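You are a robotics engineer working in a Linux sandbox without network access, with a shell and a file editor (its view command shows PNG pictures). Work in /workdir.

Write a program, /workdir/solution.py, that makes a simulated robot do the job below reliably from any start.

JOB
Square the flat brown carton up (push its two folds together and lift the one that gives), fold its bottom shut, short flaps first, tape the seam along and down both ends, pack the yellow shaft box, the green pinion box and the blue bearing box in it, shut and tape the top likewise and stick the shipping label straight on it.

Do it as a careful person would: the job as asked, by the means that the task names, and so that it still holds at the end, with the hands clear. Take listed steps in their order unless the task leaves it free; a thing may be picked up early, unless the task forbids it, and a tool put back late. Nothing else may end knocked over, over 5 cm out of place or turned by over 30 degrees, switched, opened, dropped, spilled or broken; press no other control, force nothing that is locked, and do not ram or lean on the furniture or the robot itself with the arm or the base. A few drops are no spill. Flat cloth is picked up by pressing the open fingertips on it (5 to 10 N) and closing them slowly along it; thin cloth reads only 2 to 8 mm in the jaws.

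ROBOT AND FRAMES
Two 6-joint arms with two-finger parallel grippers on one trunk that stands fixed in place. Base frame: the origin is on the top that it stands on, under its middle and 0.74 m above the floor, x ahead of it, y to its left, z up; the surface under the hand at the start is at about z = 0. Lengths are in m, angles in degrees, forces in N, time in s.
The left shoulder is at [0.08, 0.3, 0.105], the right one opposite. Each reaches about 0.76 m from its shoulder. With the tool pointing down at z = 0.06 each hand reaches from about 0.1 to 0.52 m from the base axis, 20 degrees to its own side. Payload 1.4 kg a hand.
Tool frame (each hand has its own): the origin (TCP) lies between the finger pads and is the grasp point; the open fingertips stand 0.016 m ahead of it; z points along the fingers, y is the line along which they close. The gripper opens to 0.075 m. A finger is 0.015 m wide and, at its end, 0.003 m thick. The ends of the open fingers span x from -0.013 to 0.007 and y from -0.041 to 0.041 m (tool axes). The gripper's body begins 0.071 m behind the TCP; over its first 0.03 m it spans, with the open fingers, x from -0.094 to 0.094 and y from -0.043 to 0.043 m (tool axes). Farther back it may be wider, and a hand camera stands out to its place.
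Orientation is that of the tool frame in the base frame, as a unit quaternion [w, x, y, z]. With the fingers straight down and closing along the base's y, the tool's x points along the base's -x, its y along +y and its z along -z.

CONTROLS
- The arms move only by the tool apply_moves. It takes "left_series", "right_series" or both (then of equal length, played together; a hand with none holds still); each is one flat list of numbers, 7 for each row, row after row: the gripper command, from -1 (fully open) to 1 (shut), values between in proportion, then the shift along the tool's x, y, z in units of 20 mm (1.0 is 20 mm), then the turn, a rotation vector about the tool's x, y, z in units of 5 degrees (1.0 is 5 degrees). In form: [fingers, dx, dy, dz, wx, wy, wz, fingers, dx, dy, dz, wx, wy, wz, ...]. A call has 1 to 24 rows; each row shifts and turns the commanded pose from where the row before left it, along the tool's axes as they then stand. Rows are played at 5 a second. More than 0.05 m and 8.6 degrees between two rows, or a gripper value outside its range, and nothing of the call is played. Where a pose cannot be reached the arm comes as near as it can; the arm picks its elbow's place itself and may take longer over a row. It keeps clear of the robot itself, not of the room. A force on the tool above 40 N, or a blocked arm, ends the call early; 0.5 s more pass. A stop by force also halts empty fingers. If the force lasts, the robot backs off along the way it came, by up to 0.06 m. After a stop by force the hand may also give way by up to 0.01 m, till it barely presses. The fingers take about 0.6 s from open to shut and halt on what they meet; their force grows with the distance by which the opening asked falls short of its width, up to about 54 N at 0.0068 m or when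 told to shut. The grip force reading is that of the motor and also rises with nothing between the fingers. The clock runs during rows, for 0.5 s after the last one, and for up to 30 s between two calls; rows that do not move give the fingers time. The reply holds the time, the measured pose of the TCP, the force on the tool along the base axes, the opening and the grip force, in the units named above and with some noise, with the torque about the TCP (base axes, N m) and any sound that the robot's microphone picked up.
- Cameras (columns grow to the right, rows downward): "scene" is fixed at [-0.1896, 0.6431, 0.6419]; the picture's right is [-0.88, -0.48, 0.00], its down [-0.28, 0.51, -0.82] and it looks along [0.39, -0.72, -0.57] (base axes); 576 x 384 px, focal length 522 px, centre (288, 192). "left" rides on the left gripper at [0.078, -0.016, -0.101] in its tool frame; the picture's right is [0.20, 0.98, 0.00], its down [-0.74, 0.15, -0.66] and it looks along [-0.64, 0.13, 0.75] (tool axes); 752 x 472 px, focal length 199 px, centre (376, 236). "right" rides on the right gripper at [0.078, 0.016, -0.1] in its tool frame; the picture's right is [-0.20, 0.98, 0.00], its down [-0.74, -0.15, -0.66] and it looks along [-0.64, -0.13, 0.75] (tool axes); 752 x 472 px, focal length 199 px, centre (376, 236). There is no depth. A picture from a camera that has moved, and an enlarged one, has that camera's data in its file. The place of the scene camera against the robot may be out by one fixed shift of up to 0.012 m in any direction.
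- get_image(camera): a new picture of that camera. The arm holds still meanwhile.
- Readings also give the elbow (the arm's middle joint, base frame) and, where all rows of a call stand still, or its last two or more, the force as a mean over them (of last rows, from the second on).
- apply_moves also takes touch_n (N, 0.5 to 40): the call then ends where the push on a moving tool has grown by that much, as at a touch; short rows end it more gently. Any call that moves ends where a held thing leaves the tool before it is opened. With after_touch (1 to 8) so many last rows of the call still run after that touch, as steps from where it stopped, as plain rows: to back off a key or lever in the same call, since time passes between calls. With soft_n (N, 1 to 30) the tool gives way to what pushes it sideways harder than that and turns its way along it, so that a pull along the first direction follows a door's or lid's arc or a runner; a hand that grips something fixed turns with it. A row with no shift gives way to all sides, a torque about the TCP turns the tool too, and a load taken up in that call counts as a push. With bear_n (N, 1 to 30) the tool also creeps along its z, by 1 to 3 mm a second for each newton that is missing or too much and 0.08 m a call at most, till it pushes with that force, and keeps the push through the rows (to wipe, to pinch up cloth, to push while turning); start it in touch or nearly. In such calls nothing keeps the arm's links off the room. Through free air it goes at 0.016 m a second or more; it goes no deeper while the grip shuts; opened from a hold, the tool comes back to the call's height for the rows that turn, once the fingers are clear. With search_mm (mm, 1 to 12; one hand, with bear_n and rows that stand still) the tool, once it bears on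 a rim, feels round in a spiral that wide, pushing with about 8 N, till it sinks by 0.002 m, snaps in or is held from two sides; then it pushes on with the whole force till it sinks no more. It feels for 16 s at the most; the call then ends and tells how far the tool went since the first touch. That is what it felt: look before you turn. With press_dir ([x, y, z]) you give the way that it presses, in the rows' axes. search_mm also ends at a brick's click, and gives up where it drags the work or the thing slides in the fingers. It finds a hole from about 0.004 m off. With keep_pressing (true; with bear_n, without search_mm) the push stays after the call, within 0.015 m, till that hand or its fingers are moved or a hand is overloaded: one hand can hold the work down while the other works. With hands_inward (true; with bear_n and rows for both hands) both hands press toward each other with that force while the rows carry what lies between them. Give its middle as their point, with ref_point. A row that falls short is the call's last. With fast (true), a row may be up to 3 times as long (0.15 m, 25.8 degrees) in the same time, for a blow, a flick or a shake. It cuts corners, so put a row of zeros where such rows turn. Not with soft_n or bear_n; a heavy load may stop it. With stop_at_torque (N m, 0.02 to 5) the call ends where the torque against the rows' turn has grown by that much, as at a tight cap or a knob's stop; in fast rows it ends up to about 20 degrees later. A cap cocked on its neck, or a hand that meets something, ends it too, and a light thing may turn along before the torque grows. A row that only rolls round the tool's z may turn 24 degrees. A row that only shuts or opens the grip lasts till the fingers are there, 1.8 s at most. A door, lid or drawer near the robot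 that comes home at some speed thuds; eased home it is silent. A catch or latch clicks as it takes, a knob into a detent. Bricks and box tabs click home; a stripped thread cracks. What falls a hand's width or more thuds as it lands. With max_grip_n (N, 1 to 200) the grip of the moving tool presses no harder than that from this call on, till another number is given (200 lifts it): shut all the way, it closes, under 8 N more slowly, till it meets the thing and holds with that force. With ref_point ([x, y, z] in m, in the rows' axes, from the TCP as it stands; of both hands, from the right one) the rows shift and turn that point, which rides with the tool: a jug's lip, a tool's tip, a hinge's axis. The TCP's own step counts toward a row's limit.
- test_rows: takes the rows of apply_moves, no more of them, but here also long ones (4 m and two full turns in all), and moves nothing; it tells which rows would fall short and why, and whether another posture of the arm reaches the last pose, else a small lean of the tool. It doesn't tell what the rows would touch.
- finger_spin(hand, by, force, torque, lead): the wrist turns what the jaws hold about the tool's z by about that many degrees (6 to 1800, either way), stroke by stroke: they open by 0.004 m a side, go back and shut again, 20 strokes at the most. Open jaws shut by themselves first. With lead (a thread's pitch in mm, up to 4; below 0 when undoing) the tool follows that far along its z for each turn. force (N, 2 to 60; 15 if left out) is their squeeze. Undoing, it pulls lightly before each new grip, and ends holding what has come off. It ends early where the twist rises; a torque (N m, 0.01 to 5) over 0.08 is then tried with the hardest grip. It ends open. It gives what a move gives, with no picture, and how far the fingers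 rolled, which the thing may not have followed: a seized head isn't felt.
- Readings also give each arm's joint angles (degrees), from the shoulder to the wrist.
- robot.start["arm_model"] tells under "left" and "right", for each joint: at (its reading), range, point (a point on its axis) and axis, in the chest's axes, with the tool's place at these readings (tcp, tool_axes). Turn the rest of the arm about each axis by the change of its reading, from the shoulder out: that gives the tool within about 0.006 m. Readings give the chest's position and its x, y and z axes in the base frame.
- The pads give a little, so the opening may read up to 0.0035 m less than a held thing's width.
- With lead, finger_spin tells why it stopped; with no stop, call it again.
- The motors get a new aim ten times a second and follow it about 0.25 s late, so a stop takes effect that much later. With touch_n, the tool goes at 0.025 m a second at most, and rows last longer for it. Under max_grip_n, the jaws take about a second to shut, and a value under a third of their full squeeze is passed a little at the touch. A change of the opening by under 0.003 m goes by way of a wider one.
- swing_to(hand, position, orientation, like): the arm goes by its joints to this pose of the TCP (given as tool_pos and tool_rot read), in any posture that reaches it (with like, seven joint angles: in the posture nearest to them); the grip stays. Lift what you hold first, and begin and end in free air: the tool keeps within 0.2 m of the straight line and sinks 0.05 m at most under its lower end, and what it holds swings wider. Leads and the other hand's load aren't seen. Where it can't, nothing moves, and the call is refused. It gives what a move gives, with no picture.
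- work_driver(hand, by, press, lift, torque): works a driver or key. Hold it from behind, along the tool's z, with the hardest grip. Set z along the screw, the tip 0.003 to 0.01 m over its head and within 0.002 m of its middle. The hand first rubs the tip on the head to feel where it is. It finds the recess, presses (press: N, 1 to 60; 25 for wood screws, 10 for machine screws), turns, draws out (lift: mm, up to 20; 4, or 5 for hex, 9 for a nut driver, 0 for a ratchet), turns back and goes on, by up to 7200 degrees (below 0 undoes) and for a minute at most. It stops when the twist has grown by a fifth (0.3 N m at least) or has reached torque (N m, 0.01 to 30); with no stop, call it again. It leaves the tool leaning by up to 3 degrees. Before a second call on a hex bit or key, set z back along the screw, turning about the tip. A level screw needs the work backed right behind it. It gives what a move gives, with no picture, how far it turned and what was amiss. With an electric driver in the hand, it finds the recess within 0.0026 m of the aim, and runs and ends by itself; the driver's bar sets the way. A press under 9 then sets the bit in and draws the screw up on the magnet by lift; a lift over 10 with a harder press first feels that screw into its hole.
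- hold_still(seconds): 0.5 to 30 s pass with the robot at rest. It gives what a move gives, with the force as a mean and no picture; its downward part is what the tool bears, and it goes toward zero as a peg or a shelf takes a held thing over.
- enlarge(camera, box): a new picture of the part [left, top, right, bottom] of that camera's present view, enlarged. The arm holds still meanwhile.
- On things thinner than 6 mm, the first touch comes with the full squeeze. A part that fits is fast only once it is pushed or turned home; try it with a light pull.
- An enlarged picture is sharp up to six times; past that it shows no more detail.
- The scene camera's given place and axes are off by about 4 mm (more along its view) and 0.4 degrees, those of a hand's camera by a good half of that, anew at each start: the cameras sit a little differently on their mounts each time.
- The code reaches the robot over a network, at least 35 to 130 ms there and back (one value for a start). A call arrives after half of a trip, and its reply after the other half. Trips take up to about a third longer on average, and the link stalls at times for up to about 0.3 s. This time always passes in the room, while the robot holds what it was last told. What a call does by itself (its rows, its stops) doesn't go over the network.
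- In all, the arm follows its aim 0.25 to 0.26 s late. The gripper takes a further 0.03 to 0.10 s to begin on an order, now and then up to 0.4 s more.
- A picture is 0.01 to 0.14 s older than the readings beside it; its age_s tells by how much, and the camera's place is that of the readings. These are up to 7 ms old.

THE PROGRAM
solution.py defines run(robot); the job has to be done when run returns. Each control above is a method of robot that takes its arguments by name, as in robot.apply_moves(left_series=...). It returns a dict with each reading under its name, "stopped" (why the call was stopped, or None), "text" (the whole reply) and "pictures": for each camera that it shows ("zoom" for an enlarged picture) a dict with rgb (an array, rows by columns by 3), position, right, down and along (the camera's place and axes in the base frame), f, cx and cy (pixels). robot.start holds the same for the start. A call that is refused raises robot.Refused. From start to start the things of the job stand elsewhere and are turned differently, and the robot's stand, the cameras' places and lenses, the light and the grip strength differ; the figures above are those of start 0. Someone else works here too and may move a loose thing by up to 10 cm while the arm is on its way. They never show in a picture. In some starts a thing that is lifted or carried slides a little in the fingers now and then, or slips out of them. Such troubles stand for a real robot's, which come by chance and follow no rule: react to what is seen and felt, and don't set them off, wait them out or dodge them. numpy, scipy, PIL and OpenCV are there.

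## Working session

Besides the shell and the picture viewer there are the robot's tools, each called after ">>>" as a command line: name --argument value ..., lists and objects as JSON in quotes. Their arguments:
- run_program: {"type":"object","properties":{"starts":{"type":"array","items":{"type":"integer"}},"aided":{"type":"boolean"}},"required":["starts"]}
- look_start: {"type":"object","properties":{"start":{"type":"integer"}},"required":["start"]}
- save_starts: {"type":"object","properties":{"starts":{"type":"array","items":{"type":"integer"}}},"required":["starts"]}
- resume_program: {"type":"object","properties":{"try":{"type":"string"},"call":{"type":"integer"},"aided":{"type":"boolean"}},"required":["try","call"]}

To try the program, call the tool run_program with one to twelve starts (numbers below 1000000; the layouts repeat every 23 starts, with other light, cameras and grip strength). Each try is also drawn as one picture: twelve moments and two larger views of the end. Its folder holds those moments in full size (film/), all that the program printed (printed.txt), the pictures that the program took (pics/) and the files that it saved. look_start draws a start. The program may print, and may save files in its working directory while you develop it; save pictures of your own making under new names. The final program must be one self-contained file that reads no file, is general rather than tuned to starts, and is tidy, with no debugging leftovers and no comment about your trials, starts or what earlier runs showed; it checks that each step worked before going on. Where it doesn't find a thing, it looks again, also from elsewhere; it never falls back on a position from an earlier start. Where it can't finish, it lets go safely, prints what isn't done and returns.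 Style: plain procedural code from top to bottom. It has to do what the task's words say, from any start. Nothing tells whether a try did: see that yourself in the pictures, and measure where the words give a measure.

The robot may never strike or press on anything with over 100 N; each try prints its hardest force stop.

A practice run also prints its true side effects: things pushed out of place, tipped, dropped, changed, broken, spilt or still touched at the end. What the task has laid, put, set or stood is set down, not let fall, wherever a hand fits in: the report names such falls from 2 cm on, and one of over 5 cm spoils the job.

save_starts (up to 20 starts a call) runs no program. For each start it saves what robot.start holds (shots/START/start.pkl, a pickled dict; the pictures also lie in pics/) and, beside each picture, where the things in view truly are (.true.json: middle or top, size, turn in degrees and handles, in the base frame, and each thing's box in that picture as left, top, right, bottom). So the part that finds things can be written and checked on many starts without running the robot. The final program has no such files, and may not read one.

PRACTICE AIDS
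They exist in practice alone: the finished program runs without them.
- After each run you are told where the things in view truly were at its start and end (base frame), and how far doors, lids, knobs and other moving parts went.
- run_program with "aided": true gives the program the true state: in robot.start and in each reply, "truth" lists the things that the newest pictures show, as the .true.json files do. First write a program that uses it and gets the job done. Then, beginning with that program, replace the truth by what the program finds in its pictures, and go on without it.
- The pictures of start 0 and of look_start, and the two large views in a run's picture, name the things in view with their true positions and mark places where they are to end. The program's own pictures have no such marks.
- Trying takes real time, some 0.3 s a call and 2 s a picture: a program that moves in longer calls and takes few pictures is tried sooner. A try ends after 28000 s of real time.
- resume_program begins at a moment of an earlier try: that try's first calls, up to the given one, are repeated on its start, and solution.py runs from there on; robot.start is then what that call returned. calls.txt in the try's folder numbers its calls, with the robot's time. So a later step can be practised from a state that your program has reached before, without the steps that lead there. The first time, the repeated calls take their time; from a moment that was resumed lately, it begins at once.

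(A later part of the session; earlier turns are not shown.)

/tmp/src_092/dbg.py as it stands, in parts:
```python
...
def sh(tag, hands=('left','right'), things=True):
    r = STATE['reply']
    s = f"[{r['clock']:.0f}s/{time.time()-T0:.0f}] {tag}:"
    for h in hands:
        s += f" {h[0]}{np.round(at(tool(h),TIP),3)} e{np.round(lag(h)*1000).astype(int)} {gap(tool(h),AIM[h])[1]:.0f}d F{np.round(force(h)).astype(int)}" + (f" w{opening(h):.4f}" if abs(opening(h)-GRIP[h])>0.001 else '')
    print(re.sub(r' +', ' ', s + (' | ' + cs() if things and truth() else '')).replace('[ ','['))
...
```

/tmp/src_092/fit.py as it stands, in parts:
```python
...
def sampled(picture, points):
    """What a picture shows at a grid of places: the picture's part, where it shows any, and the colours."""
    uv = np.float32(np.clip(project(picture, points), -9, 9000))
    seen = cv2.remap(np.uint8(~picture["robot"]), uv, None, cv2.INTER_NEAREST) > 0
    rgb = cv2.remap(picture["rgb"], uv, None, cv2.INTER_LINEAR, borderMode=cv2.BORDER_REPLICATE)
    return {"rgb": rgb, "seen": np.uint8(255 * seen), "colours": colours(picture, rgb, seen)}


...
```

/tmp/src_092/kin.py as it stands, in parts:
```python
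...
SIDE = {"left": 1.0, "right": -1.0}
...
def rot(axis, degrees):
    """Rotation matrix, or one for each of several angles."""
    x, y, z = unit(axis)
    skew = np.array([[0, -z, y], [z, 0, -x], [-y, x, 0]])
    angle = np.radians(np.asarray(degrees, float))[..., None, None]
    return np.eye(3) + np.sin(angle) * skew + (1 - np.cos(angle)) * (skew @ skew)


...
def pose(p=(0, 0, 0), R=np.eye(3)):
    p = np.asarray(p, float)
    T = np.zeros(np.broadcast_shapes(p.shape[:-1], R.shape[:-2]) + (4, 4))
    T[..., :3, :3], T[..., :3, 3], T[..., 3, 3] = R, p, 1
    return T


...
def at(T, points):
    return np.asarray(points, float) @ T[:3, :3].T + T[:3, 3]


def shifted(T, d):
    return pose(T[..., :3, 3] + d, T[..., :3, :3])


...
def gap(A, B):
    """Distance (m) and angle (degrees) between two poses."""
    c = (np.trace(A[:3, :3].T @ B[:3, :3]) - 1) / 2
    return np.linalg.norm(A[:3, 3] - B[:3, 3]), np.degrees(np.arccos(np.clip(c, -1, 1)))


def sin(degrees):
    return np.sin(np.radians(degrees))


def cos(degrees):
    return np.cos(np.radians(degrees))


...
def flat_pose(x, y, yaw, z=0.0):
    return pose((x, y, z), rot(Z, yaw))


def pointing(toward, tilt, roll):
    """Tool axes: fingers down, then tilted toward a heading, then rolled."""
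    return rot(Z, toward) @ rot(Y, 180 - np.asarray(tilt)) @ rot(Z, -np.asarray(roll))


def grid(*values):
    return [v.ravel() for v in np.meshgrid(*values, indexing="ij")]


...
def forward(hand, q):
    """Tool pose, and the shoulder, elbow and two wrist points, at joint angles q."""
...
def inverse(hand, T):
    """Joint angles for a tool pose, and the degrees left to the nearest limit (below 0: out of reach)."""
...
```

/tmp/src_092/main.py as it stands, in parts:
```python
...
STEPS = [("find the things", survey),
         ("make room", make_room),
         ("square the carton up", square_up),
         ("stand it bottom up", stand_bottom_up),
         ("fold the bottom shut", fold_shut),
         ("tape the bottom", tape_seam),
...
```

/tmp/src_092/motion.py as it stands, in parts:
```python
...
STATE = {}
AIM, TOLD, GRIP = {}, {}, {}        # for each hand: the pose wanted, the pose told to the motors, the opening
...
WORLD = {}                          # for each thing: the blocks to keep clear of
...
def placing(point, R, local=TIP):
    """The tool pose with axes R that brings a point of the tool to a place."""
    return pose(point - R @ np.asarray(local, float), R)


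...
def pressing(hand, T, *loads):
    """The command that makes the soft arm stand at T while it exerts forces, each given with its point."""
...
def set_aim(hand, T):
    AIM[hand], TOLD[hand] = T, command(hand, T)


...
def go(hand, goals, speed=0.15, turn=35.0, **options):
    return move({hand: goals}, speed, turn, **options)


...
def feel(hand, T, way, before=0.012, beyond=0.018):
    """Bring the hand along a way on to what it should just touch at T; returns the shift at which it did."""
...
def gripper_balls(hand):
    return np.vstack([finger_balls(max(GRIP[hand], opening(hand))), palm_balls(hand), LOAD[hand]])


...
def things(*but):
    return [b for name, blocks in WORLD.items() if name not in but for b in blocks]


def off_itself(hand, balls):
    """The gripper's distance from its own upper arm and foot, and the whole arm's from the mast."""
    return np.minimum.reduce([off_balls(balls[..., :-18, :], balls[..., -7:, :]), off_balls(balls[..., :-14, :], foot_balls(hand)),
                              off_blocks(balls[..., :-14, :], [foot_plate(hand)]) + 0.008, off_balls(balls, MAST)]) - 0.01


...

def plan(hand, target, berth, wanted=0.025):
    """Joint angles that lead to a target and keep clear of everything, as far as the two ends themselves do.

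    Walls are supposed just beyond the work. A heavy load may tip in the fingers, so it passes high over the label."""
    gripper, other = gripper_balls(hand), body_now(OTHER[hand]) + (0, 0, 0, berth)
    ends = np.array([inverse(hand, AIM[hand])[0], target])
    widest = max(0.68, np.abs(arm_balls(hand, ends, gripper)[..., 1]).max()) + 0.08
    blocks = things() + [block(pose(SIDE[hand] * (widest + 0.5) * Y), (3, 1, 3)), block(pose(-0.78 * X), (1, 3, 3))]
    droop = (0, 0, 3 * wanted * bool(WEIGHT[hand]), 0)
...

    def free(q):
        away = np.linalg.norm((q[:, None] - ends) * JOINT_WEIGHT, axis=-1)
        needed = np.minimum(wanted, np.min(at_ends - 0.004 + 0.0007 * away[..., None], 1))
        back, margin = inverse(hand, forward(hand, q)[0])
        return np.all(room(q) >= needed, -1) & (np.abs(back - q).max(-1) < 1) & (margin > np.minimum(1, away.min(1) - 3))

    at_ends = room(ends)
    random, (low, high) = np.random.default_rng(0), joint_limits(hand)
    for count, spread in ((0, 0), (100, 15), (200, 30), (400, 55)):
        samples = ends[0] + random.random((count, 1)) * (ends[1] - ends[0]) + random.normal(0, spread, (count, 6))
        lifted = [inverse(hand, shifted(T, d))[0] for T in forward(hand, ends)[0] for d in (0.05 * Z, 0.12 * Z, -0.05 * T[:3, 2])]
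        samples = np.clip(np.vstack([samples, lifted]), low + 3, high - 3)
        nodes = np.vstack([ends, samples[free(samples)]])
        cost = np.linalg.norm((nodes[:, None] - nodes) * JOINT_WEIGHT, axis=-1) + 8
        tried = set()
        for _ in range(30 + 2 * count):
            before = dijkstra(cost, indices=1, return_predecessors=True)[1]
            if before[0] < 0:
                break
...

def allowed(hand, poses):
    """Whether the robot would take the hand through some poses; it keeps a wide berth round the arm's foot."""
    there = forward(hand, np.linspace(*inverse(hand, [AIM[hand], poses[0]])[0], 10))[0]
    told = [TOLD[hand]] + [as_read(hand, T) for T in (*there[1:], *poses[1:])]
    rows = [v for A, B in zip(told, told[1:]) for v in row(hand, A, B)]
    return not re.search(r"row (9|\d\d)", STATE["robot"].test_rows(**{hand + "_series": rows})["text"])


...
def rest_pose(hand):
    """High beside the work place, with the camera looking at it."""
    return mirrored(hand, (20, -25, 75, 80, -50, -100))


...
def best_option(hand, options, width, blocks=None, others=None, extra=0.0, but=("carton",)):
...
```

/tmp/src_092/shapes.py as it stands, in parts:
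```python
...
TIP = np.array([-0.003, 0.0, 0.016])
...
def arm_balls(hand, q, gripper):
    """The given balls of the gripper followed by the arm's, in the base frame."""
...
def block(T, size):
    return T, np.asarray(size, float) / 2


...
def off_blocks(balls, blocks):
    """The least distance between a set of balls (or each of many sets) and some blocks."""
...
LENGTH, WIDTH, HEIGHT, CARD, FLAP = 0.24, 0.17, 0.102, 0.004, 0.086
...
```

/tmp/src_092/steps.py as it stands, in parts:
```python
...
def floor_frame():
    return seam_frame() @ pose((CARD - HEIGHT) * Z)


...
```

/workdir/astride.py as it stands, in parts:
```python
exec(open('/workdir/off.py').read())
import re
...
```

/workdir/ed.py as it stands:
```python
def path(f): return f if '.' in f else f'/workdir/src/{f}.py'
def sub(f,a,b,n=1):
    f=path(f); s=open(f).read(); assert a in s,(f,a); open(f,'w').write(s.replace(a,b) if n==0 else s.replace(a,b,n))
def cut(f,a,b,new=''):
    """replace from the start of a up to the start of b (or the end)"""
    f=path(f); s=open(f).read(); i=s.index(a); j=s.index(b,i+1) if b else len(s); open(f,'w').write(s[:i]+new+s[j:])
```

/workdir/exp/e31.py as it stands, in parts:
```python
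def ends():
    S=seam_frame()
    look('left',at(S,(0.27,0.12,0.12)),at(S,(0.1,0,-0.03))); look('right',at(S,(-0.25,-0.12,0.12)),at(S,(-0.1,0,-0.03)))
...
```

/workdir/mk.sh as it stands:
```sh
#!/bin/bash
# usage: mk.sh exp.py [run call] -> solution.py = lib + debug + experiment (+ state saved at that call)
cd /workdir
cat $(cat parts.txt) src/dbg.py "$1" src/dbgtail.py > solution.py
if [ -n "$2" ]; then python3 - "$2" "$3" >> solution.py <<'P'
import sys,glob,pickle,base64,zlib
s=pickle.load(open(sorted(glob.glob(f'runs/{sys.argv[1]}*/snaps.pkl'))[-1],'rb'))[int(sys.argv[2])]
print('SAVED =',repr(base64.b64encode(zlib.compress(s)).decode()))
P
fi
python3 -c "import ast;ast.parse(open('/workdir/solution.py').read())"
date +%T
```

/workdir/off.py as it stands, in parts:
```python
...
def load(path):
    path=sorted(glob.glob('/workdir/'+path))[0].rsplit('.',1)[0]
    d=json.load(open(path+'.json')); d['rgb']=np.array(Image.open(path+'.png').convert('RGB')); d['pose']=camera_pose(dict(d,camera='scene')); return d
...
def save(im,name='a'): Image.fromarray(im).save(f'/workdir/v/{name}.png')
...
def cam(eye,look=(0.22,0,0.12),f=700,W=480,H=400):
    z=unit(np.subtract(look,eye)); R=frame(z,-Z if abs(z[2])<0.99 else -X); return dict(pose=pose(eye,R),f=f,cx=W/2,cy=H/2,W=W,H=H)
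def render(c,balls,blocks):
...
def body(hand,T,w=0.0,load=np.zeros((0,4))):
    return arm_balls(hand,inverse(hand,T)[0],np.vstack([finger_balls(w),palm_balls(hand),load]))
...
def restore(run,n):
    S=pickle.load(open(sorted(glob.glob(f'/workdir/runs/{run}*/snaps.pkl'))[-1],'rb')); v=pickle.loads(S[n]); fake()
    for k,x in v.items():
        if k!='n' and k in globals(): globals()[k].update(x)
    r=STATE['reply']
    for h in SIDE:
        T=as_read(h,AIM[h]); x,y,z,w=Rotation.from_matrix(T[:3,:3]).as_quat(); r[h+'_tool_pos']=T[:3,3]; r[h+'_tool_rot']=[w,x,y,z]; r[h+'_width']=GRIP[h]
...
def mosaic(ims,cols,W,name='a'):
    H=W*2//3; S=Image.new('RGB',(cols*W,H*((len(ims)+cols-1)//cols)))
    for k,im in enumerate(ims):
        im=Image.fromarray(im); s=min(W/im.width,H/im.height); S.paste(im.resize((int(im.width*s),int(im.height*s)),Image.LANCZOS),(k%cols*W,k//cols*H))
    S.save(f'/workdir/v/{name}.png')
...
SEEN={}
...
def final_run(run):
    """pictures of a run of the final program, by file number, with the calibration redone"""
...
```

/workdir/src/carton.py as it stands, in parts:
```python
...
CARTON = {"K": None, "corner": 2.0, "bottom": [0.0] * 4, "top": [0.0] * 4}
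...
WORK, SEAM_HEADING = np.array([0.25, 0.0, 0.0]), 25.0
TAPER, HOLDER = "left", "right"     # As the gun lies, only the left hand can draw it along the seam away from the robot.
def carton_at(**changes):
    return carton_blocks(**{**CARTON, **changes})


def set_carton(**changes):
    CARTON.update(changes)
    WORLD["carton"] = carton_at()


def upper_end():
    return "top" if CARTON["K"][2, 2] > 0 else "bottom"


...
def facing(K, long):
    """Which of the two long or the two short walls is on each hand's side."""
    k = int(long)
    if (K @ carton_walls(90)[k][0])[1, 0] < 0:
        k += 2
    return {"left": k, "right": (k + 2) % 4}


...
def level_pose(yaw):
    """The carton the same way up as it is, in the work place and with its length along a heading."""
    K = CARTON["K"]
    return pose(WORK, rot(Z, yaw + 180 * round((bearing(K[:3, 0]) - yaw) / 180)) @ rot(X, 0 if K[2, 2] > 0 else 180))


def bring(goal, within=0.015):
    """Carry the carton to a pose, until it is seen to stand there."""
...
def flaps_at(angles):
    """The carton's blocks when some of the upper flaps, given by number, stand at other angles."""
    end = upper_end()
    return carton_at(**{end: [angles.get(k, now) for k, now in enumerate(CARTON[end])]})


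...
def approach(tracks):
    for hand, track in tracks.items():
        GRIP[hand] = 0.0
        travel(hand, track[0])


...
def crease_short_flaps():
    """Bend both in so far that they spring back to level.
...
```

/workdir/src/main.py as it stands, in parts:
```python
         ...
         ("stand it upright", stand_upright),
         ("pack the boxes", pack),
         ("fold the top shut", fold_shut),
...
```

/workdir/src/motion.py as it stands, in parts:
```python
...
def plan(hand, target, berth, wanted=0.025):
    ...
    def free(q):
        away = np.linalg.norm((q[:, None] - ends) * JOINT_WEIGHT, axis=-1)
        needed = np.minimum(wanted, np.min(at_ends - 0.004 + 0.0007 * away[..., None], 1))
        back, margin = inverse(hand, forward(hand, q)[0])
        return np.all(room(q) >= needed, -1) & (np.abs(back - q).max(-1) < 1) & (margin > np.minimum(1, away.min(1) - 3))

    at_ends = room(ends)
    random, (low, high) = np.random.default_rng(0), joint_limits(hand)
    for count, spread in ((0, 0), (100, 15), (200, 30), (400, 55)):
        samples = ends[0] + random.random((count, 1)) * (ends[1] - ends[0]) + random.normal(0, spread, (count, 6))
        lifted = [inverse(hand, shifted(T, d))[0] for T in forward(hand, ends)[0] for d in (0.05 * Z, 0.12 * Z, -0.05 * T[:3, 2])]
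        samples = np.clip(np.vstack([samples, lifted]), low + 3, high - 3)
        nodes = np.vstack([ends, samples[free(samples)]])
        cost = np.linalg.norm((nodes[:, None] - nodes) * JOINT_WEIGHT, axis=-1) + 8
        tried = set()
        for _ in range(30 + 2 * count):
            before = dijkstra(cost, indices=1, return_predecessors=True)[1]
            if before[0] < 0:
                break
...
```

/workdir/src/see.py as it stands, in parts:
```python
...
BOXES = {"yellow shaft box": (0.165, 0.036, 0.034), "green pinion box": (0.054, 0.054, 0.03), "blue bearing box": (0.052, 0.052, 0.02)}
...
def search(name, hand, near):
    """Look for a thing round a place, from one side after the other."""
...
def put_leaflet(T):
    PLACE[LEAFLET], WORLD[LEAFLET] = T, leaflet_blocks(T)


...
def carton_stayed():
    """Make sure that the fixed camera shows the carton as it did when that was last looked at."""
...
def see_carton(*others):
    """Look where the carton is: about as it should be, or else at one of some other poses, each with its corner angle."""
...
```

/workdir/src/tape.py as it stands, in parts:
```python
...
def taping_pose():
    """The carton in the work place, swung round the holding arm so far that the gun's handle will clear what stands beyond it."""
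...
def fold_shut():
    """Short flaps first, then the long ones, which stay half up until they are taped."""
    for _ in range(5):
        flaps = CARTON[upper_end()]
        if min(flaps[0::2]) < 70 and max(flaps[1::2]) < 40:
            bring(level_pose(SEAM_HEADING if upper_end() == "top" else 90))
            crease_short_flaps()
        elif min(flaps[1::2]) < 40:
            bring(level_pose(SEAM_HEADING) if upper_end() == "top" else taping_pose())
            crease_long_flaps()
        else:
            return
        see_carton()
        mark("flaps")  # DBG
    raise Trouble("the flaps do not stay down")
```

```bash
cd /workdir; cat > /tmp/e.py <<'E'
exec(open('/workdir/off.py').read())
import time,builtins
restore('090_start265',484)
C=pickle.load(open('/tmp/c288.pkl','rb'))
put_leaflet(flat_pose(0.507,-0.205,-4))
P=builtins.print
def print(*a): pass
src=open('/workdir/src/motion.py').read(); src=src[src.index('def plan('):src.index('def allowed')]
V={'fresh':src.replace('default_rng(0)','default_rng()'),
   'ends':src.replace('default_rng(0)','default_rng()').replace('random.random((count, 1))','random.beta(0.3, 0.3, (count, 1))'),
   'lift':src.replace('(0.05 * Z, 0.12 * Z, -0.05 * T[:3, 2])','(0.05 * Z, 0.12 * Z, 0.18 * Z, 0.25 * Z, -0.05 * T[:3, 2])')}
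c,q=pickle.load(open('/tmp/bad.pkl','rb')); set_carton(**c)
for h in SIDE: set_aim(h,forward(h,rest_pose(h))[0]); GRIP[h]=0.06
T=forward('left',q)[0]
for d in (0,.05,.12,.18,.25):
    a,m=inverse('left',shifted(T,d*Z)); b=arm_balls('left',a[None],gripper_balls('left'))
    P(d,a.round(),round(m),off_blocks(b[:,:-3],things()).round(3),off_itself('left',b).round(3))
for name in sys.argv[1:]:
    exec(V[name]); out=[]
    for i in range(1 if name=='lift' else 8):
        t=time.time()
        try: r=len(plan('left',q,0.0))
        except Trouble: r='X'
        out.append(f'{r}/{time.time()-t:.1f}')
    P(name,*out)
E
(timeout 100 python3 /tmp/e.py lift fresh > /tmp/o1 2>&1 &  timeout 100 python3 /tmp/e.py ends > /tmp/o2 2>&1; wait); cat /tmp/o1; tail -1 /tmp/o2
```

```text
0 [-67. -55. 157.  25.  16.  -1.] 18 [0.025] [0.005]
0.05 [-67. -53. 145.  35.  16.  -1.] 19 [0.025] [0.005]
0.12 [-67. -48. 128.  47.  16.  -1.] 19 [0.029] [0.052]
0.18 [-67. -41. 111.  57.  16.  -1.] 19 [0.055] [0.088]
0.25 [-67. -31.  88.  70.  16.  -1.] 17 [0.081] [0.11]
lift X/4.3
fresh X/3.5 X/3.8 X/3.8 4/3.0 4/2.2 4/2.2 X/4.1 4/3.1
ends 3/3.4 4/2.7 4/2.2 4/3.0 X/4.4 3/2.9 4/2.6 4/2.2
```

```bash
cd /workdir; sed -n '/^def floor_frame/,/^def lying_frame/p' src/steps.py; sed -n '/^def set_box_down/,/^def outline/p' src/steps.py; ls runs/093_start288/pics | grep png | tail -32 | head -18 | tr '\n' ' '; cat > /tmp/c.py <<'E'
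exec(open('/workdir/off.py').read())
fs=sorted(glob.glob('/workdir/runs/093_start288/pics/*.png'),key=lambda f:int(os.path.basename(f).split('_')[0]))
fs=[f for f in fs if 420<=int(os.path.basename(f).split('_')[0])<=473][-9:]
print([os.path.basename(f) for f in fs])
mosaic([np.array(Image.open(f).convert('RGB').crop((130,100,330,270)) if 'scene' in f else Image.open(f).convert('RGB')) for f in fs],3,520)
E
python3 /tmp/c.py
```

```text
def floor_frame():
    return seam_frame() @ pose((CARD - HEIGHT) * Z)


def is_packed(name):
    return np.all(np.abs(at(inv(floor_frame()), PLACE[name][:3, 3]))[:2] < (LENGTH / 2, WIDTH / 2))


def look_inside():
    """Make sure that each box shows in the carton. Glare may hide its colour from one side, but not from all."""
    hand, floor, missing = STATE["packer"], floor_frame(), list(BOXES)
    inside = at(floor, np.stack(np.meshgrid(np.arange(-0.115, 0.115, 0.002), np.arange(-0.08, 0.08, 0.002), 0.025), -1)[:, :, 0])
    for eye in ((0, 0, 0.36), (-0.07, 0, 0.3), (0.1, 0.04, 0.3), (0.08, -0.05, 0.3), (-0.04, 0.07, 0.3)):
        colours = sampled(look(hand, at(floor, eye), floor[:3, 3]), inside)["colours"]
        shares = {name: np.count_nonzero(colours & LOOKS[name][1][0][1]) * 0.002 ** 2 / np.prod(BOXES[name][:2]) for name in BOXES}
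        print("   inside", np.round(list(shares.values()), 2))  # DBG
        missing = [name for name in missing if shares[name] < 0.1]
        if not missing:
            return
    for name in missing:
        search(name, hand, floor[:3, 3])
        if not is_packed(name):
            STATE["packed"].remove(name)
            raise Trouble(f"the {name} is not in the carton")
        del WORLD[name]


def pack():
    """The long box goes along one wall and the two small ones along the other; the hand leans off the wall."""
    bring(level_pose(SEAM_HEADING))
    for name, (x, y, lean, tilt, slide) in zip(BOXES, PACKING):
        if name in STATE["packed"]:
            continue
        floor = floor_frame()
        place = floor @ pose((x, y, BOXES[name][2] / 2 + abs(lean) / 2500), rot(X, lean))
        how = place @ pose(R=rot(Z, range(0, 360, 180 if BOXES[name][0] > 0.07 else 90))), [tilt], 0.21, slide * floor[:3, 0]
        try:
            move_box(name, *how)
        except NoRoom:
            set_aside(name)
            move_box(name, *how)
        STATE["packed"].add(name)
        del WORLD[name]
    look_inside()


# ---------------------------------------------------------------- squaring the carton up

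def lying_frame():
def set_box_down(name, place, held, over=0.05, slide=np.zeros(3)):
    """Come down from a height, at last along the box's own lean, slide a bit and let go."""
    hand, end, lean = STATE["packer"], place @ held, place[:3, 2] * (1, 1, 0)
    way = [raised(hand, shifted(end, min(height - 0.012, 0.05) * lean - slide), height) for height in np.linspace(over, 0.012, 1 + int(over / 0.03))]
    travel(hand, way[0])
    if over > HEIGHT:
        carton_stayed()
    if go(hand, way[1:], 0.1) and tool(hand)[2, 3] > end[2, 3] + 0.02:
        go(hand, way[0])
        raise Trouble(f"the {name} met something on its way down")
    sh("low", [hand])  # DBG
    go(hand, shifted(end, -0.002 * Z), 0.04)
    jaws(hand, BOXES[name][1] + 0.01)
    carrying(hand)
    put(name, place)
    go(hand, way[::-1])


def move_box(name, places, tilts, *descent):
    """Carry a box to one of the places."""
    hand = STATE["packer"]
    for _ in range(4):
        try:
            set_box_down(name, *pick_box(name, places, tilts), *descent)
            print("   set", name, PLACE[name][:3, 3].round(3), {k: v for k, v in truth().get(name, {}).items() if k in ("centre", "yaw", "tilt")})  # DBG
            return
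        except Slipped:
            lost(name, hand)
    raise Trouble(f"the {name} could not be moved")


# For each box: its place along and across the carton, its lean, the fingers' tilt, and how far it slides along the floor.
PACKING = ((0.045, 0.046, 10, 13, 0.028), (0.085, -0.03, -13, 34, 0.03), (0.018, -0.03, -13, 13, 0.0))


def outline(T, size):
400_left.png 401_right.png 404_scene.png 412_left.png 413_right.png 414_scene.png 417_scene.png 425_left.png 426_right.png 427_scene.png 431_left.png 435_left.png 440_scene.png 448_left.png 453_scene.png 461_left.png 466_scene.png 473_left.png ['427_scene.png', '431_left.png', '435_left.png', '440_scene.png', '448_left.png', '453_scene.png', '461_left.png', '466_scene.png', '473_left.png']
```

View /workdir/v/a.png

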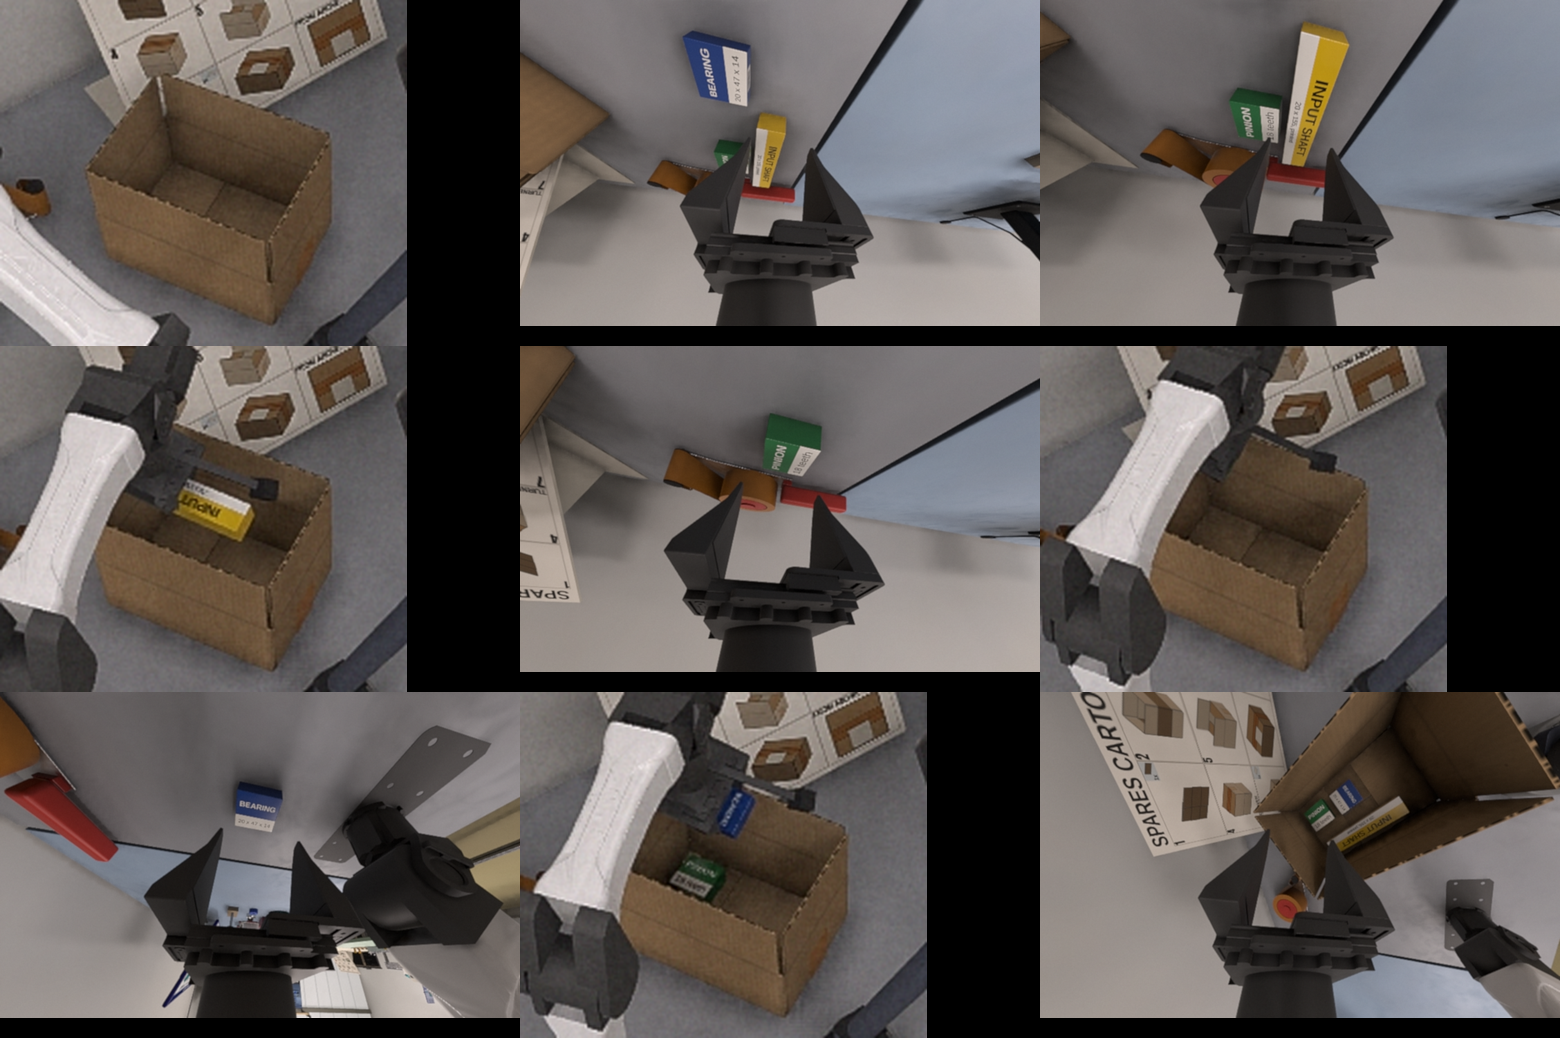

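```bash
cd /workdir; cat > /tmp/f.py <<'E'
exec(open('/workdir/ed.py').read())
sub('tape','''    """Short flaps first, then the long ones, which stay half up until they are taped."""
    for _ in range(5):
        flaps = CARTON[upper_end()]
        if min(flaps[0::2]) < 70 and max(flaps[1::2]) < 40:
            bring(level_pose(SEAM_HEADING if upper_end() == "top" else 90))
            crease_short_flaps()
        elif min(flaps[1::2]) < 40:
            bring(level_pose(SEAM_HEADING) if upper_end() == "top" else taping_pose())
''','''    """Short flaps first, then the long ones, which stay half up until they are taped.

    Over the packed boxes the short ones stay low enough only if a long one leans in."""
    for _ in range(5):
        flaps, packed = CARTON[upper_end()], upper_end() == "top"
        if (min(flaps[0::2]) < 70 and max(flaps[1::2]) < 40) or (packed and max(flaps[1::2]) < 15):
            bring(level_pose(SEAM_HEADING if packed else 90))
            crease_short_flaps()
        elif min(flaps[1::2]) < 40:
            bring(level_pose(SEAM_HEADING) if packed else taping_pose())
''')
sub('motion','''    for count, spread in ((0, 0), (100, 15), (200, 30), (400, 55)):
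        samples = ends[0] + random.random((count, 1)) * (ends[1] - ends[0]) + random.normal(0, spread, (count, 6))
''','''    for k, (count, spread) in enumerate([(0, 0), (100, 15), (200, 30), (400, 55)] + [(300, 15), (300, 25)] * 2 * (wanted < 0.01)):
        along = random.random((count, 1)) if k < 4 else random.beta(0.3, 0.3, (count, 1))     # At last, mostly near the two ends.
        samples = ends[0] + along * (ends[1] - ends[0]) + random.normal(0, spread, (count, 6))
''')
E
python3 /tmp/f.py; (timeout 100 python3 /tmp/d.py 1 > /tmp/o1 2>&1 &  timeout 100 python3 /tmp/d.py 2 > /tmp/o2 2>&1; wait); cat /tmp/o1 /tmp/o2 | grep "0.091" | cut -d']' -f4 | tr '\n' ';'
cat > /tmp/g.py <<'E'
exec(open('/workdir/off.py').read())
get=final_run('093_start288')
STATE.update(pusher='left',labels=[]); WORLD.clear(); WORLD["x"]=[block(pose((0.336,-0.526,0.04)),(0.12,0.12,0.08))]
p=get(473); F=pose((0.25,0.003,0),rot(Z,23))
g=np.stack(np.meshgrid(np.arange(-0.15,0.15,0.0005),-np.arange(-0.1,0.1,0.0005),0.042),-1)[:,:,0]
im=np.uint8(np.clip(sampled(p,at(F,g))['rgb']*1.8,0,255)); im[:,[60,300,540]]=(255,0,255); save(im)
E
python3 /tmp/g.py
```

```text
 18 4 4.9; 18 3 4.1; 19 3 1.5; 18 3 2.1; 18 4 4.8; 18 4 5.4; 18 4 5.6; 19 3 1.9; 18 3 4.7; 18 3 2.1; 18 3 4.9; 18 4 2.9; 19 3 1.4; 19 4 1.5; 18 3 3.9;   calibration 3281 0.77 [ 0.   0.3  0.1  1.8 -1.1  1.2] [ 0.   0.1  0.  -3.1 -1.4  1.5]
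```

View /workdir/v/a.png

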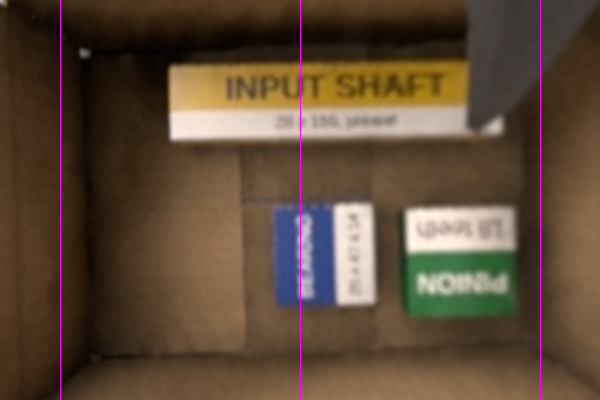

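```bash
cd /workdir; cat > /tmp/h.py <<'E'
import glob,re,numpy as np
out=[]
for r in sorted(glob.glob('runs/090_start*')+glob.glob('runs/08[0-5]_start*')+glob.glob('runs/079_start*')):
    try: L=open(r+'/log.txt').read().splitlines()
    except: continue
    for i,l in enumerate(L):
        if 'set yellow' in l and 'centre' in l and 'low:' in L[i-1] and 'up+z' in L[i-1]:
            c=np.array(eval(re.search(r"'centre': (\[.*?\])",l).group(1)))
            nxt=[m for m in L[i:] if 'low:' in m and 'up+z' in m]
            if not nxt: continue
            def K(m): return np.array(re.search(r'K\[(.*?)\]',m).group(1).split(),float)
            a=np.radians(int(re.search(r'yaw(-?\d+)',nxt[0]).group(1))%180); u=np.array([np.cos(a),np.sin(a),0])
            out.append((r[-3:],round(1000*(c-K(nxt[0]))@u),round(1000*c[2]),round(1000*(K(nxt[0])-K(L[i-1]))@u),re.search(r' e(\[.*?\])',L[i-1]).group(1)))
for o in out[:14]: print(*o)
print(len(out))
E
python3 /tmp/h.py; grep -n "def finger_balls" -A14 src/*.py | cut -d- -f3-;  grep -n "def seam_frame" -A6 src/*.py | cut -d- -f3-; grep -n "^def pointing" -A5 src/*.py | cut -d- -f3-; sed -n '/^def feel/,/^def jaws/p' src/motion.py; sed -n '/^def pressing/,/^def with_load/p' src/motion.py; sed -n '/^def fingertips_on/,/^def short_of/p' src/steps.py; grep -n "^LENGTH\|FLAP\b.*=" src/shapes.py | head -3; sed -n 7p src/dbgtail.py | cut -c150-400
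```

```text
115 36 24 13 [-2 1 6]
117 37 24 6 [0 1 6]
118 34 24 8 [0 -3 6]
120 37 24 5 [-2 0 1]
126 35 24 5 [0 -6 4]
127 25 24 9 [-1 0 7]
129 33 24 3 [-1 -4 7]
130 34 24 7 [1 -4 6]
132 36 24 5 [-2 -6 5]
134 35 24 4 [0 -5 3]
136 34 24 8 [0 -1 2]
143 35 24 5 [-1 -1 1]
139 35 24 7 [-2 -1 2]
142 35 24 1 [-6 -5 7]
74
src/shapes.py:14:def finger_balls(width):
    """Balls (x, y, z, radius) that fill the fingers, in the tool's frame."""
    balls = []
    for z, back in ((0.013, -0.010), (0.003, -0.016), (-0.009, -0.024), (-0.022, -0.032), (-0.037, -0.045), (-0.056, -0.084)):
        radius = 0.0015 + 0.15 * (0.016 - z)
        front = 0.005 - radius
        for y in (width / 2 + radius, -width / 2 - radius):
            balls.append(string_of((front, y, z), (back, y, z), radius, 2 + int((front - back) / 0.022)))
    return np.vstack(balls)


def palm_balls(hand):
    """Balls that fill the gripper's body and its camera, in the tool's frame."""
    camera = np.array([0.086, -0.017 * SIDE[hand], -0.11])
    parts = [string_of((-0.044, 0, -0.11), (-0.044, 0, -0.175), 0.032, 3),
src/tape.py:5:def seam_frame():
    """In the middle of the carton's upper face, x along the seam and away from the robot."""
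    K = CARTON["K"]
    return flat_pose(K[0, 3], K[1, 3], wrap(bearing(K[:3, 0]), 180), K[2, 3] + (HEIGHT + CARD) / 2)


def gun_hold(hand):
src/kin.py:100:def pointing(toward, tilt, roll):
    """Tool axes: fingers down, then tilted toward a heading, then rolled."""
    return rot(Z, toward) @ rot(Y, 180 - np.asarray(tilt)) @ rot(Z, -np.asarray(roll))


def grid(*values):
def feel(hand, T, way, before=0.012, beyond=0.018):
    """Bring the hand along a way on to what it should just touch at T; returns the shift at which it did."""
    go(hand, shifted(T, -before * way))
    depths = [-1.0]
    for _ in range(6):
        stopped = go(hand, shifted(T, beyond * way), 0.025, touch_n=5)
        depths.append((at(tool(hand), TIP) - at(T, TIP)) @ way)
        if not stopped or depths[-1] - depths[-2] < 0.002:
            break
    print("   touch", np.round(depths[1:], 4), bool(stopped))  # DBG
    return depths[-1] * way


def jaws(hand, width, **options):
def pressing(hand, T, *loads):
    """The command that makes the soft arm stand at T while it exerts forces, each given with its point."""
    q = inverse(hand, T)[0]
    _, (shoulder, elbow, wrist, centre) = forward(hand, q)
    across = heading(q[0] + 90)
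    axes = np.array([Z, across, across, across, unit(np.cross(centre - wrist, across)), -T[:3, 2]])
    points = np.array([arm_base(hand), shoulder, elbow, wrist, centre, centre])
    torque = sum(np.cross(axes, point - points) @ push for point, push in loads)
    low, high = joint_limits(hand)
    return forward(hand, np.clip(q + np.degrees(torque / STIFFNESS), low + 1, high - 1))[0]


def with_load(hand, T, sign=1):
def fingertips_on(spots, towards, tilts, rolls):
    k, *angles = grid(range(len(spots[0])), towards, tilts, rolls)
    return placing(np.column_stack(spots)[k], pointing(*angles))


def slide_flat(start, goal, holds, blocks_at=None):
    """Slide a flat thing to another pose under two fingertips. For each hand there are some poses on it to choose from."""
    path = np.array([blend(start, goal, s) for s in (0, 0, 0.25, 0.5, 0.75, 1, 1)])
    options, extra = {}, {}
    for hand, poses in holds.items():
        options[hand] = shifted(path @ poses[:, None], np.outer((0.03, 0, 0, 0, 0, 0, 0.03), Z))
        extra[hand], GRIP[hand] = 0.29 * np.arccos(-poses[:, 2, 2]) - np.linalg.norm(poses[:, :3] @ [*TIP, 1], axis=1), 0.0
    tracks = best_pair(options, 0.0, blocks_at and [blocks_at(T) for T in path], extra, ("carton", LEAFLET) if blocks_at else ("carton",))
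    for hand in SIDE:
        travel(hand, tracks[hand][0])
    carton_stayed()
    for hand in SIDE:
        tracks[hand] = shifted(tracks[hand], feel(hand, tracks[hand][1], -Z))
    ways = {hand: unit(track[-1, :3, 3] - track[0, :3, 3]) for hand, track in tracks.items()}
    move({hand: [pressing(hand, T, (at(T, TIP), -6 * Z + 3 * ways[hand] * (k > 0))) for k, T in enumerate(track[1:-1])]
          for hand, track in tracks.items()}, 0.06)
    sh("dragged")  # DBG
    move({hand: track[-2:] for hand, track in tracks.items()})


def short_of_feeder():
84:LENGTH, WIDTH, HEIGHT, CARD, FLAP = 0.24, 0.17, 0.102, 0.004, 0.086
 'SEEN', 'CT', 'HOME', 'EYE', 'JOINT_ERROR', 'BASE_ERROR', 'CAMERA_ERROR', 'TINT') if k in globals()}})
```

```bash
cd /workdir; sed -i 's/^for o in out\[:14\].*/print(sorted((o[1],o[0]) for o in out)[:12], np.percentile([o[1] for o in out],[25,50,75,100]))/' /tmp/h.py; python3 /tmp/h.py
cat > /tmp/f.py <<'E'
exec(open('/workdir/ed.py').read())
sub('steps','''def pack():
''','''def drag_long_box():
    """Draw the long box to the far wall under the fingertips, so that the near flap can pass its end."""
    floor, top = floor_frame(), BOXES[SHAFT][2] + CARD
    spots = at(floor, [(x, 0.042, top + z) for x, z in ((-0.02, 0.17), (-0.02, 0.1), (-0.02, 0.04), (-0.02, 0), (-0.005, 0), (0.01, 0))])
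    toward, tilt, roll = grid(np.arange(0, 360, 20), (5, 10, 15, 20, 25), np.arange(0, 360, 15))
    hand = STATE["packer"]
    track = best_option(hand, placing(spots, pointing(toward, tilt, roll)[:, None]), 0.0, [carton_at()] * len(spots), extra=tilt / 100)
    approach({hand: track})
    carton_stayed()
    go(hand, track[1:3], 0.1)
    touched = shifted(track[3:], feel(hand, track[3], -Z))
    sh("on box", [hand])  # DBG
    go(hand, [pressing(hand, T, (at(T, TIP), -8 * Z + 4 * floor[:3, 0] * (k > 0))) for k, T in enumerate(touched)], 0.04)
    sh("dragged", [hand])  # DBG
    go(hand, [shifted(track[-1], 0.02 * Z), *track[2::-1]])


def pack():
''')
E
python3 /tmp/f.py; grep -n "^BOXES" -A3 src/*.py | cut -c1-220; grep -n "^LOOKS" -A6 src/see.py | cut -c1-200;  grep -n "YELLOW" src/pictures.py src/fit.py src/shapes.py | cut -c1-200
```

```text
[(-149, '166'), (-149, '166'), (-148, '166'), (25, '127'), (31, '217'), (33, '129'), (33, '145'), (33, '166'), (33, '218'), (33, '223'), (33, '260'), (33, '262')] [34. 35. 36. 37.]
74
src/aid.py:2:BOXES = {"yellow shaft box": (0.165, 0.036, 0.034), "green pinion box": (0.054, 0.054, 0.03), "blue bearing box": (0.052, 0.052, 0.02)}
src/aid.py-3-PLACE = {}
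src/aid.py-4-def put(name, T, size):
src/aid.py-5-    PLACE[name] = T
--
src/see.py:5:BOXES = {"yellow shaft box": (0.165, 0.036, 0.034), "green pinion box": (0.054, 0.054, 0.03), "blue bearing box": (0.052, 0.052, 0.02)}
src/see.py-6-GUN, LABEL, LEAFLET = "tape gun", "shipping label", "leaflet"
src/see.py-7-LABEL_SIZE, FEEDER_HEIGHT = np.array([0.1, 0.076, 0.0]), 0.075      # the label's x points on to its feeder
src/see.py-8-
10:LOOKS = {name: (size[2] / 2, [(cuboid(0, size), colour), (cuboid(0.5 * Z, (1, 1, 0)) * size, colour), (cuboid((0, -0.29, 0.5), (1, 0.42, 0)) * size, 0)])
11-         for (name, size), colour in zip(BOXES.items(), (YELLOW, GREEN, BLUE))}
12:LOOKS[GUN] = GUN_LEVEL, [(cylinder(ROLL_MIDDLE, HUB, 0.024, 0.026), RED),
13-                         (cuboid((HANDLE_ROOT + HANDLE_END) / 2, (0.1335, 0.022, 0.028)), RED),
14-                         (cylinder(0, ROLLER, -0.024, 0.024), ORANGE), (cylinder(0, ROLLER, 0.024, 0.026), 0),
15-                         (cylinder(ROLL_MIDDLE, ROLL, -0.024, 0.024), ORANGE), (cylinder(ROLL_MIDDLE, HUB, 0.024, 0.026), RED)]
16:LOOKS[LABEL] = FEEDER_HEIGHT, [(cuboid((0.037, 0, -0.0385), (0.11, 0.12, 0.073)), DARK), (cuboid(0, LABEL_SIZE), WHITE)]
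17-PLACE = {}
18-
19-
20-def put(name, T):
21-    points = np.vstack([points for points, _ in LOOKS[name][1]])
22-    PLACE[name], WORLD[name] = T, [block(T @ pose((points.min(0) + points.max(0)) / 2), np.ptp(points, axis=0))]
src/fit.py:6:BROWN, ORANGE, YELLOW, GREEN, BLUE, RED, WHITE, DARK = (1 << k for k in range(8))
src/fit.py:8:HUES = {BROWN: (-67, -45, 0.23, 0.23), ORANGE: (-70, -45, 0.66, 0.66), YELLOW: (-98, -72, 0.55, 0.12),
```

```bash
cd /workdir; cat > /tmp/f.py <<'E'
exec(open('/workdir/ed.py').read())
sub('steps','''    """Draw the long box to the far wall under the fingertips, so that the near flap can pass its end."""
    floor, top = floor_frame(), BOXES[SHAFT][2] + CARD
    spots = at(floor, [(x, 0.042, top + z) for x, z in ((-0.02, 0.17), (-0.02, 0.1), (-0.02, 0.04), (-0.02, 0), (-0.005, 0), (0.01, 0))])
    toward, tilt, roll = grid(np.arange(0, 360, 20), (5, 10, 15, 20, 25), np.arange(0, 360, 15))
    hand = STATE["packer"]
    track = best_option(hand, placing(spots, pointing(toward, tilt, roll)[:, None]), 0.0, [carton_at()] * len(spots), extra=tilt / 100)
''','''    """Draw the long box to the far wall under the fingertips, so that the near flap can pass its end. The short flaps give way."""
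    hand, floor, top = STATE["packer"], floor_frame(), BOXES["yellow shaft box"][2]
    spots = at(floor, [(x, 0.045, top + z) for x, z in ((0, 0.18), (0, 0.1), (0, 0.04), (0, 0), (0.013, 0), (0.026, 0))])
    toward, tilt, roll = grid(np.arange(0, 360, 15), (5, 10, 15, 20, 25), (-10, 0, 10, 170, 180, 190))
    options = placing(spots, (floor[:3, :3] @ pointing(toward, tilt, roll - toward))[:, None])
    track = best_option(hand, options, 0.0, [flaps_at({0: 125, 2: 125})] * len(spots), extra=tilt / 100)
''')
sub('tape','''    Over the packed boxes the short ones stay low enough only if a long one leans in."""
    for _ in range(5):
        flaps, packed = CARTON[upper_end()], upper_end() == "top"
        if (min(flaps[0::2]) < 70 and max(flaps[1::2]) < 40) or (packed and max(flaps[1::2]) < 15):
''','''    If the long box has kept both short flaps from being creased, they stand so high that no long one leans in."""
    for _ in range(5):
        flaps, packed = CARTON[upper_end()], upper_end() == "top"
        jammed = packed and min(flaps[0::2]) >= 70 and max(flaps[1::2]) < 15
        if jammed:
            drag_long_box()
            see_carton()
        if jammed or (min(flaps[0::2]) < 70 and max(flaps[1::2]) < 40):
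''')
E
python3 /tmp/f.py
cat > /tmp/i.py <<'E'
exec(open('/workdir/off.py').read())
class Stop(Exception): pass
ims=[]
for run in ('090_start265','090_start259','090_start262'):
    L=open(f'/workdir/runs/{run}/log.txt').read(); n=int(re.search(r'call (\d+): flaps',L[L.index('pack the boxes'):]).group(1))
    restore(run,n); set_carton(top=[88,0,88,0])
    def approach(t): STATE['t']=t; raise Stop
    try: drag_long_box()
    except Stop:
        (h,t),=STATE['t'].items(); print(run,h,(floor_frame()[:3,:3].T@t[0,:3,:3]).T.round(2).tolist(),inverse(h,t)[0][[0,3,5]].round().tolist())
        F=floor_frame()
        ims+=[render(cam(at(F,(0,-0.7,0.25)),at(F,(0,0,0.1)),900),[body(h,t[3])],[b for k,b in enumerate(carton_at()) if k%2==0]),render(cam(at(F,(0.7,0,0.3)),at(F,(0,0,0.1)),900),[body(h,t[3])],[b for k,b in enumerate(carton_at()) if k%2==1])]
    except Trouble as e: print(run,e)
mosaic(ims,6,300)
E
timeout 100 python3 /tmp/i.py
```

```text
   option left 683 cost 4.73 margin 0 room -0.011
090_start265 left [[0.94, 0.2, 0.26], [0.14, -0.97, 0.22], [0.3, -0.17, -0.94]] [[-74.0, 0.0, 84.0, 87.0, 18.0, -77.0], [-74.0, 1.0, 125.0, 45.0, 18.0, -77.0], [-68.0, 1.0, 125.0, 43.0, 17.0, -83.0]]
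   option right 114 cost 0.55 margin 13 room 0.025
090_start259 right [[-0.95, 0.21, -0.24], [0.12, 0.93, 0.35], [0.3, 0.3, -0.91]] [[57.0, 6.0, 76.0, 74.0, 6.0, -41.0], [57.0, 6.0, 118.0, 32.0, 6.0, -41.0], [55.0, 10.0, 113.0, 33.0, 7.0, -39.0]]
   option right 114 cost 0.61 margin 11 room 0.025
090_start262 right [[-0.95, 0.21, -0.24], [0.12, 0.93, 0.35], [0.3, 0.3, -0.91]] [[56.0, 12.0, 69.0, 75.0, 5.0, -44.0], [56.0, 11.0, 112.0, 32.0, 5.0, -44.0], [54.0, 15.0, 106.0, 34.0, 6.0, -42.0]]
```

View /workdir/v/a.png

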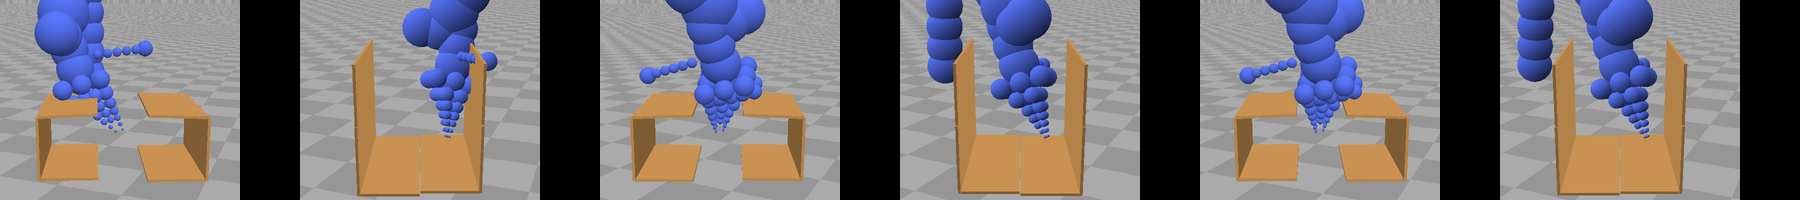

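```bash
cd /workdir; cat > /tmp/f.py <<'E'
exec(open('/workdir/ed.py').read())
sub('steps','''    hand, floor, top = STATE["packer"], floor_frame(), BOXES["yellow shaft box"][2]''','''    hand, floor, top = HOLDER, floor_frame(), BOXES["yellow shaft box"][2]''')
E
python3 /tmp/f.py; timeout 100 python3 /tmp/i.py | grep option
cat > /tmp/j.py <<'E'
exec(open('/workdir/off.py').read())
v=pickle.loads(pickle.load(open('/workdir/runs/090_start265/snaps.pkl','rb'))[484])
print({k:type(x).__name__ for k,x in v['STATE'].items()})
get=final_run('093_start288')
print({k:type(x).__name__ for k,x in STATE.items()})
for k in ('HOME','EYE','JOINT_ERROR','BASE_ERROR','CAMERA_ERROR','TINT'): v[k]=dict(globals()[k])
for k in STATE:
    if k not in ('robot','reply','labels'): v['STATE'][k]={a:b for a,b in STATE[k].items() if np.size(b)<50} if k=='scene' else STATE[k]
for k in ('WORLD','PLACE','CARTON'): globals()[k].update(v[k])
print(CARTON['top'],facing(CARTON['K'],True))
put_leaflet(flat_pose(0.507,-0.205,-4))
for h in SIDE: set_aim(h,forward(h,rest_pose(h))[0]); print(gap(AIM[h],v['AIM'][h]))
for k in ('WORLD','PLACE','AIM','TOLD'): v[k]=dict(globals()[k])
v['n']=451
os.makedirs('/workdir/runs/x288',exist_ok=True); pickle.dump({451:pickle.dumps(v)},open('/workdir/runs/x288/snaps.pkl','wb'))
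E
python3 /tmp/j.py; cat > exp/e40.py <<'E'
STATE['patience']=1
def _first():
    see_carton(); sh('start'); print(SEEN.get('yellow shaft box'))
def _last(): print(SEEN.get('yellow shaft box'))
STEPS[:] = [('look', _first), STEPS[8], ('end', _last)]
E
./mk.sh exp/e40.py x288 451
```

```text
   option right 114 cost 0.67 margin 9 room 0.025
   option right 114 cost 0.55 margin 13 room 0.025
   option right 114 cost 0.61 margin 11 room 0.025
{'patience': 'int', 'still': 'bool', 'heard': 'str', 'packer': 'str', 'packed': 'set', 'labels': 'list', 'tag': 'str', 'scene': 'dict', 'edge': 'ndarray', 'outline': 'tuple', 'pusher': 'str', 'homes': 'dict', 'picked': 'tuple', 'gun hand': 'str', 'gun hold': 'ndarray', 'gun home': 'ndarray', 'roll': 'ndarray', 'steer': 'ndarray', 'taped': 'ndarray', 'bottom up': 'ndarray', 'undertop': 'int'}
   calibration 3281 0.77 [ 0.   0.3  0.1  1.8 -1.1  1.2] [ 0.   0.1  0.  -3.1 -1.4  1.5]
{'labels': 'list', 'reply': 'dict', 'robot': 'Rb', 'still': 'bool', 'heard': 'str'}
[88, 0, 88, 28] {'left': 1, 'right': 3}
(np.float64(0.0004170938861070897), np.float64(1.2074182697257333e-06))
(np.float64(0.00143259141514774), np.float64(1.2074182697257333e-06))
20:07:52
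```

```bash
cd /workdir; grep -n 'STATE\["scene"\]' src/{pictures,calibrate,fit,see,carton,steps,tape,label,room}.py | cut -c1-200; grep -n '"undertop"' src/*.py | cut -c1-160
```

```text
src/pictures.py:69:    whole = STATE["scene"]
src/see.py:166:    STATE["scene"] = take("scene")
src/see.py:167:    learn_tints(pictures + [STATE["scene"]])
```

```bash
cd /workdir; sed -i "s/    see_carton(); sh('start')/    STATE['scene']=take('scene'); see_carton(); sh('start')/" exp/e40.py; ./mk.sh exp/e40.py x288 451
```

```text
20:09:19
```

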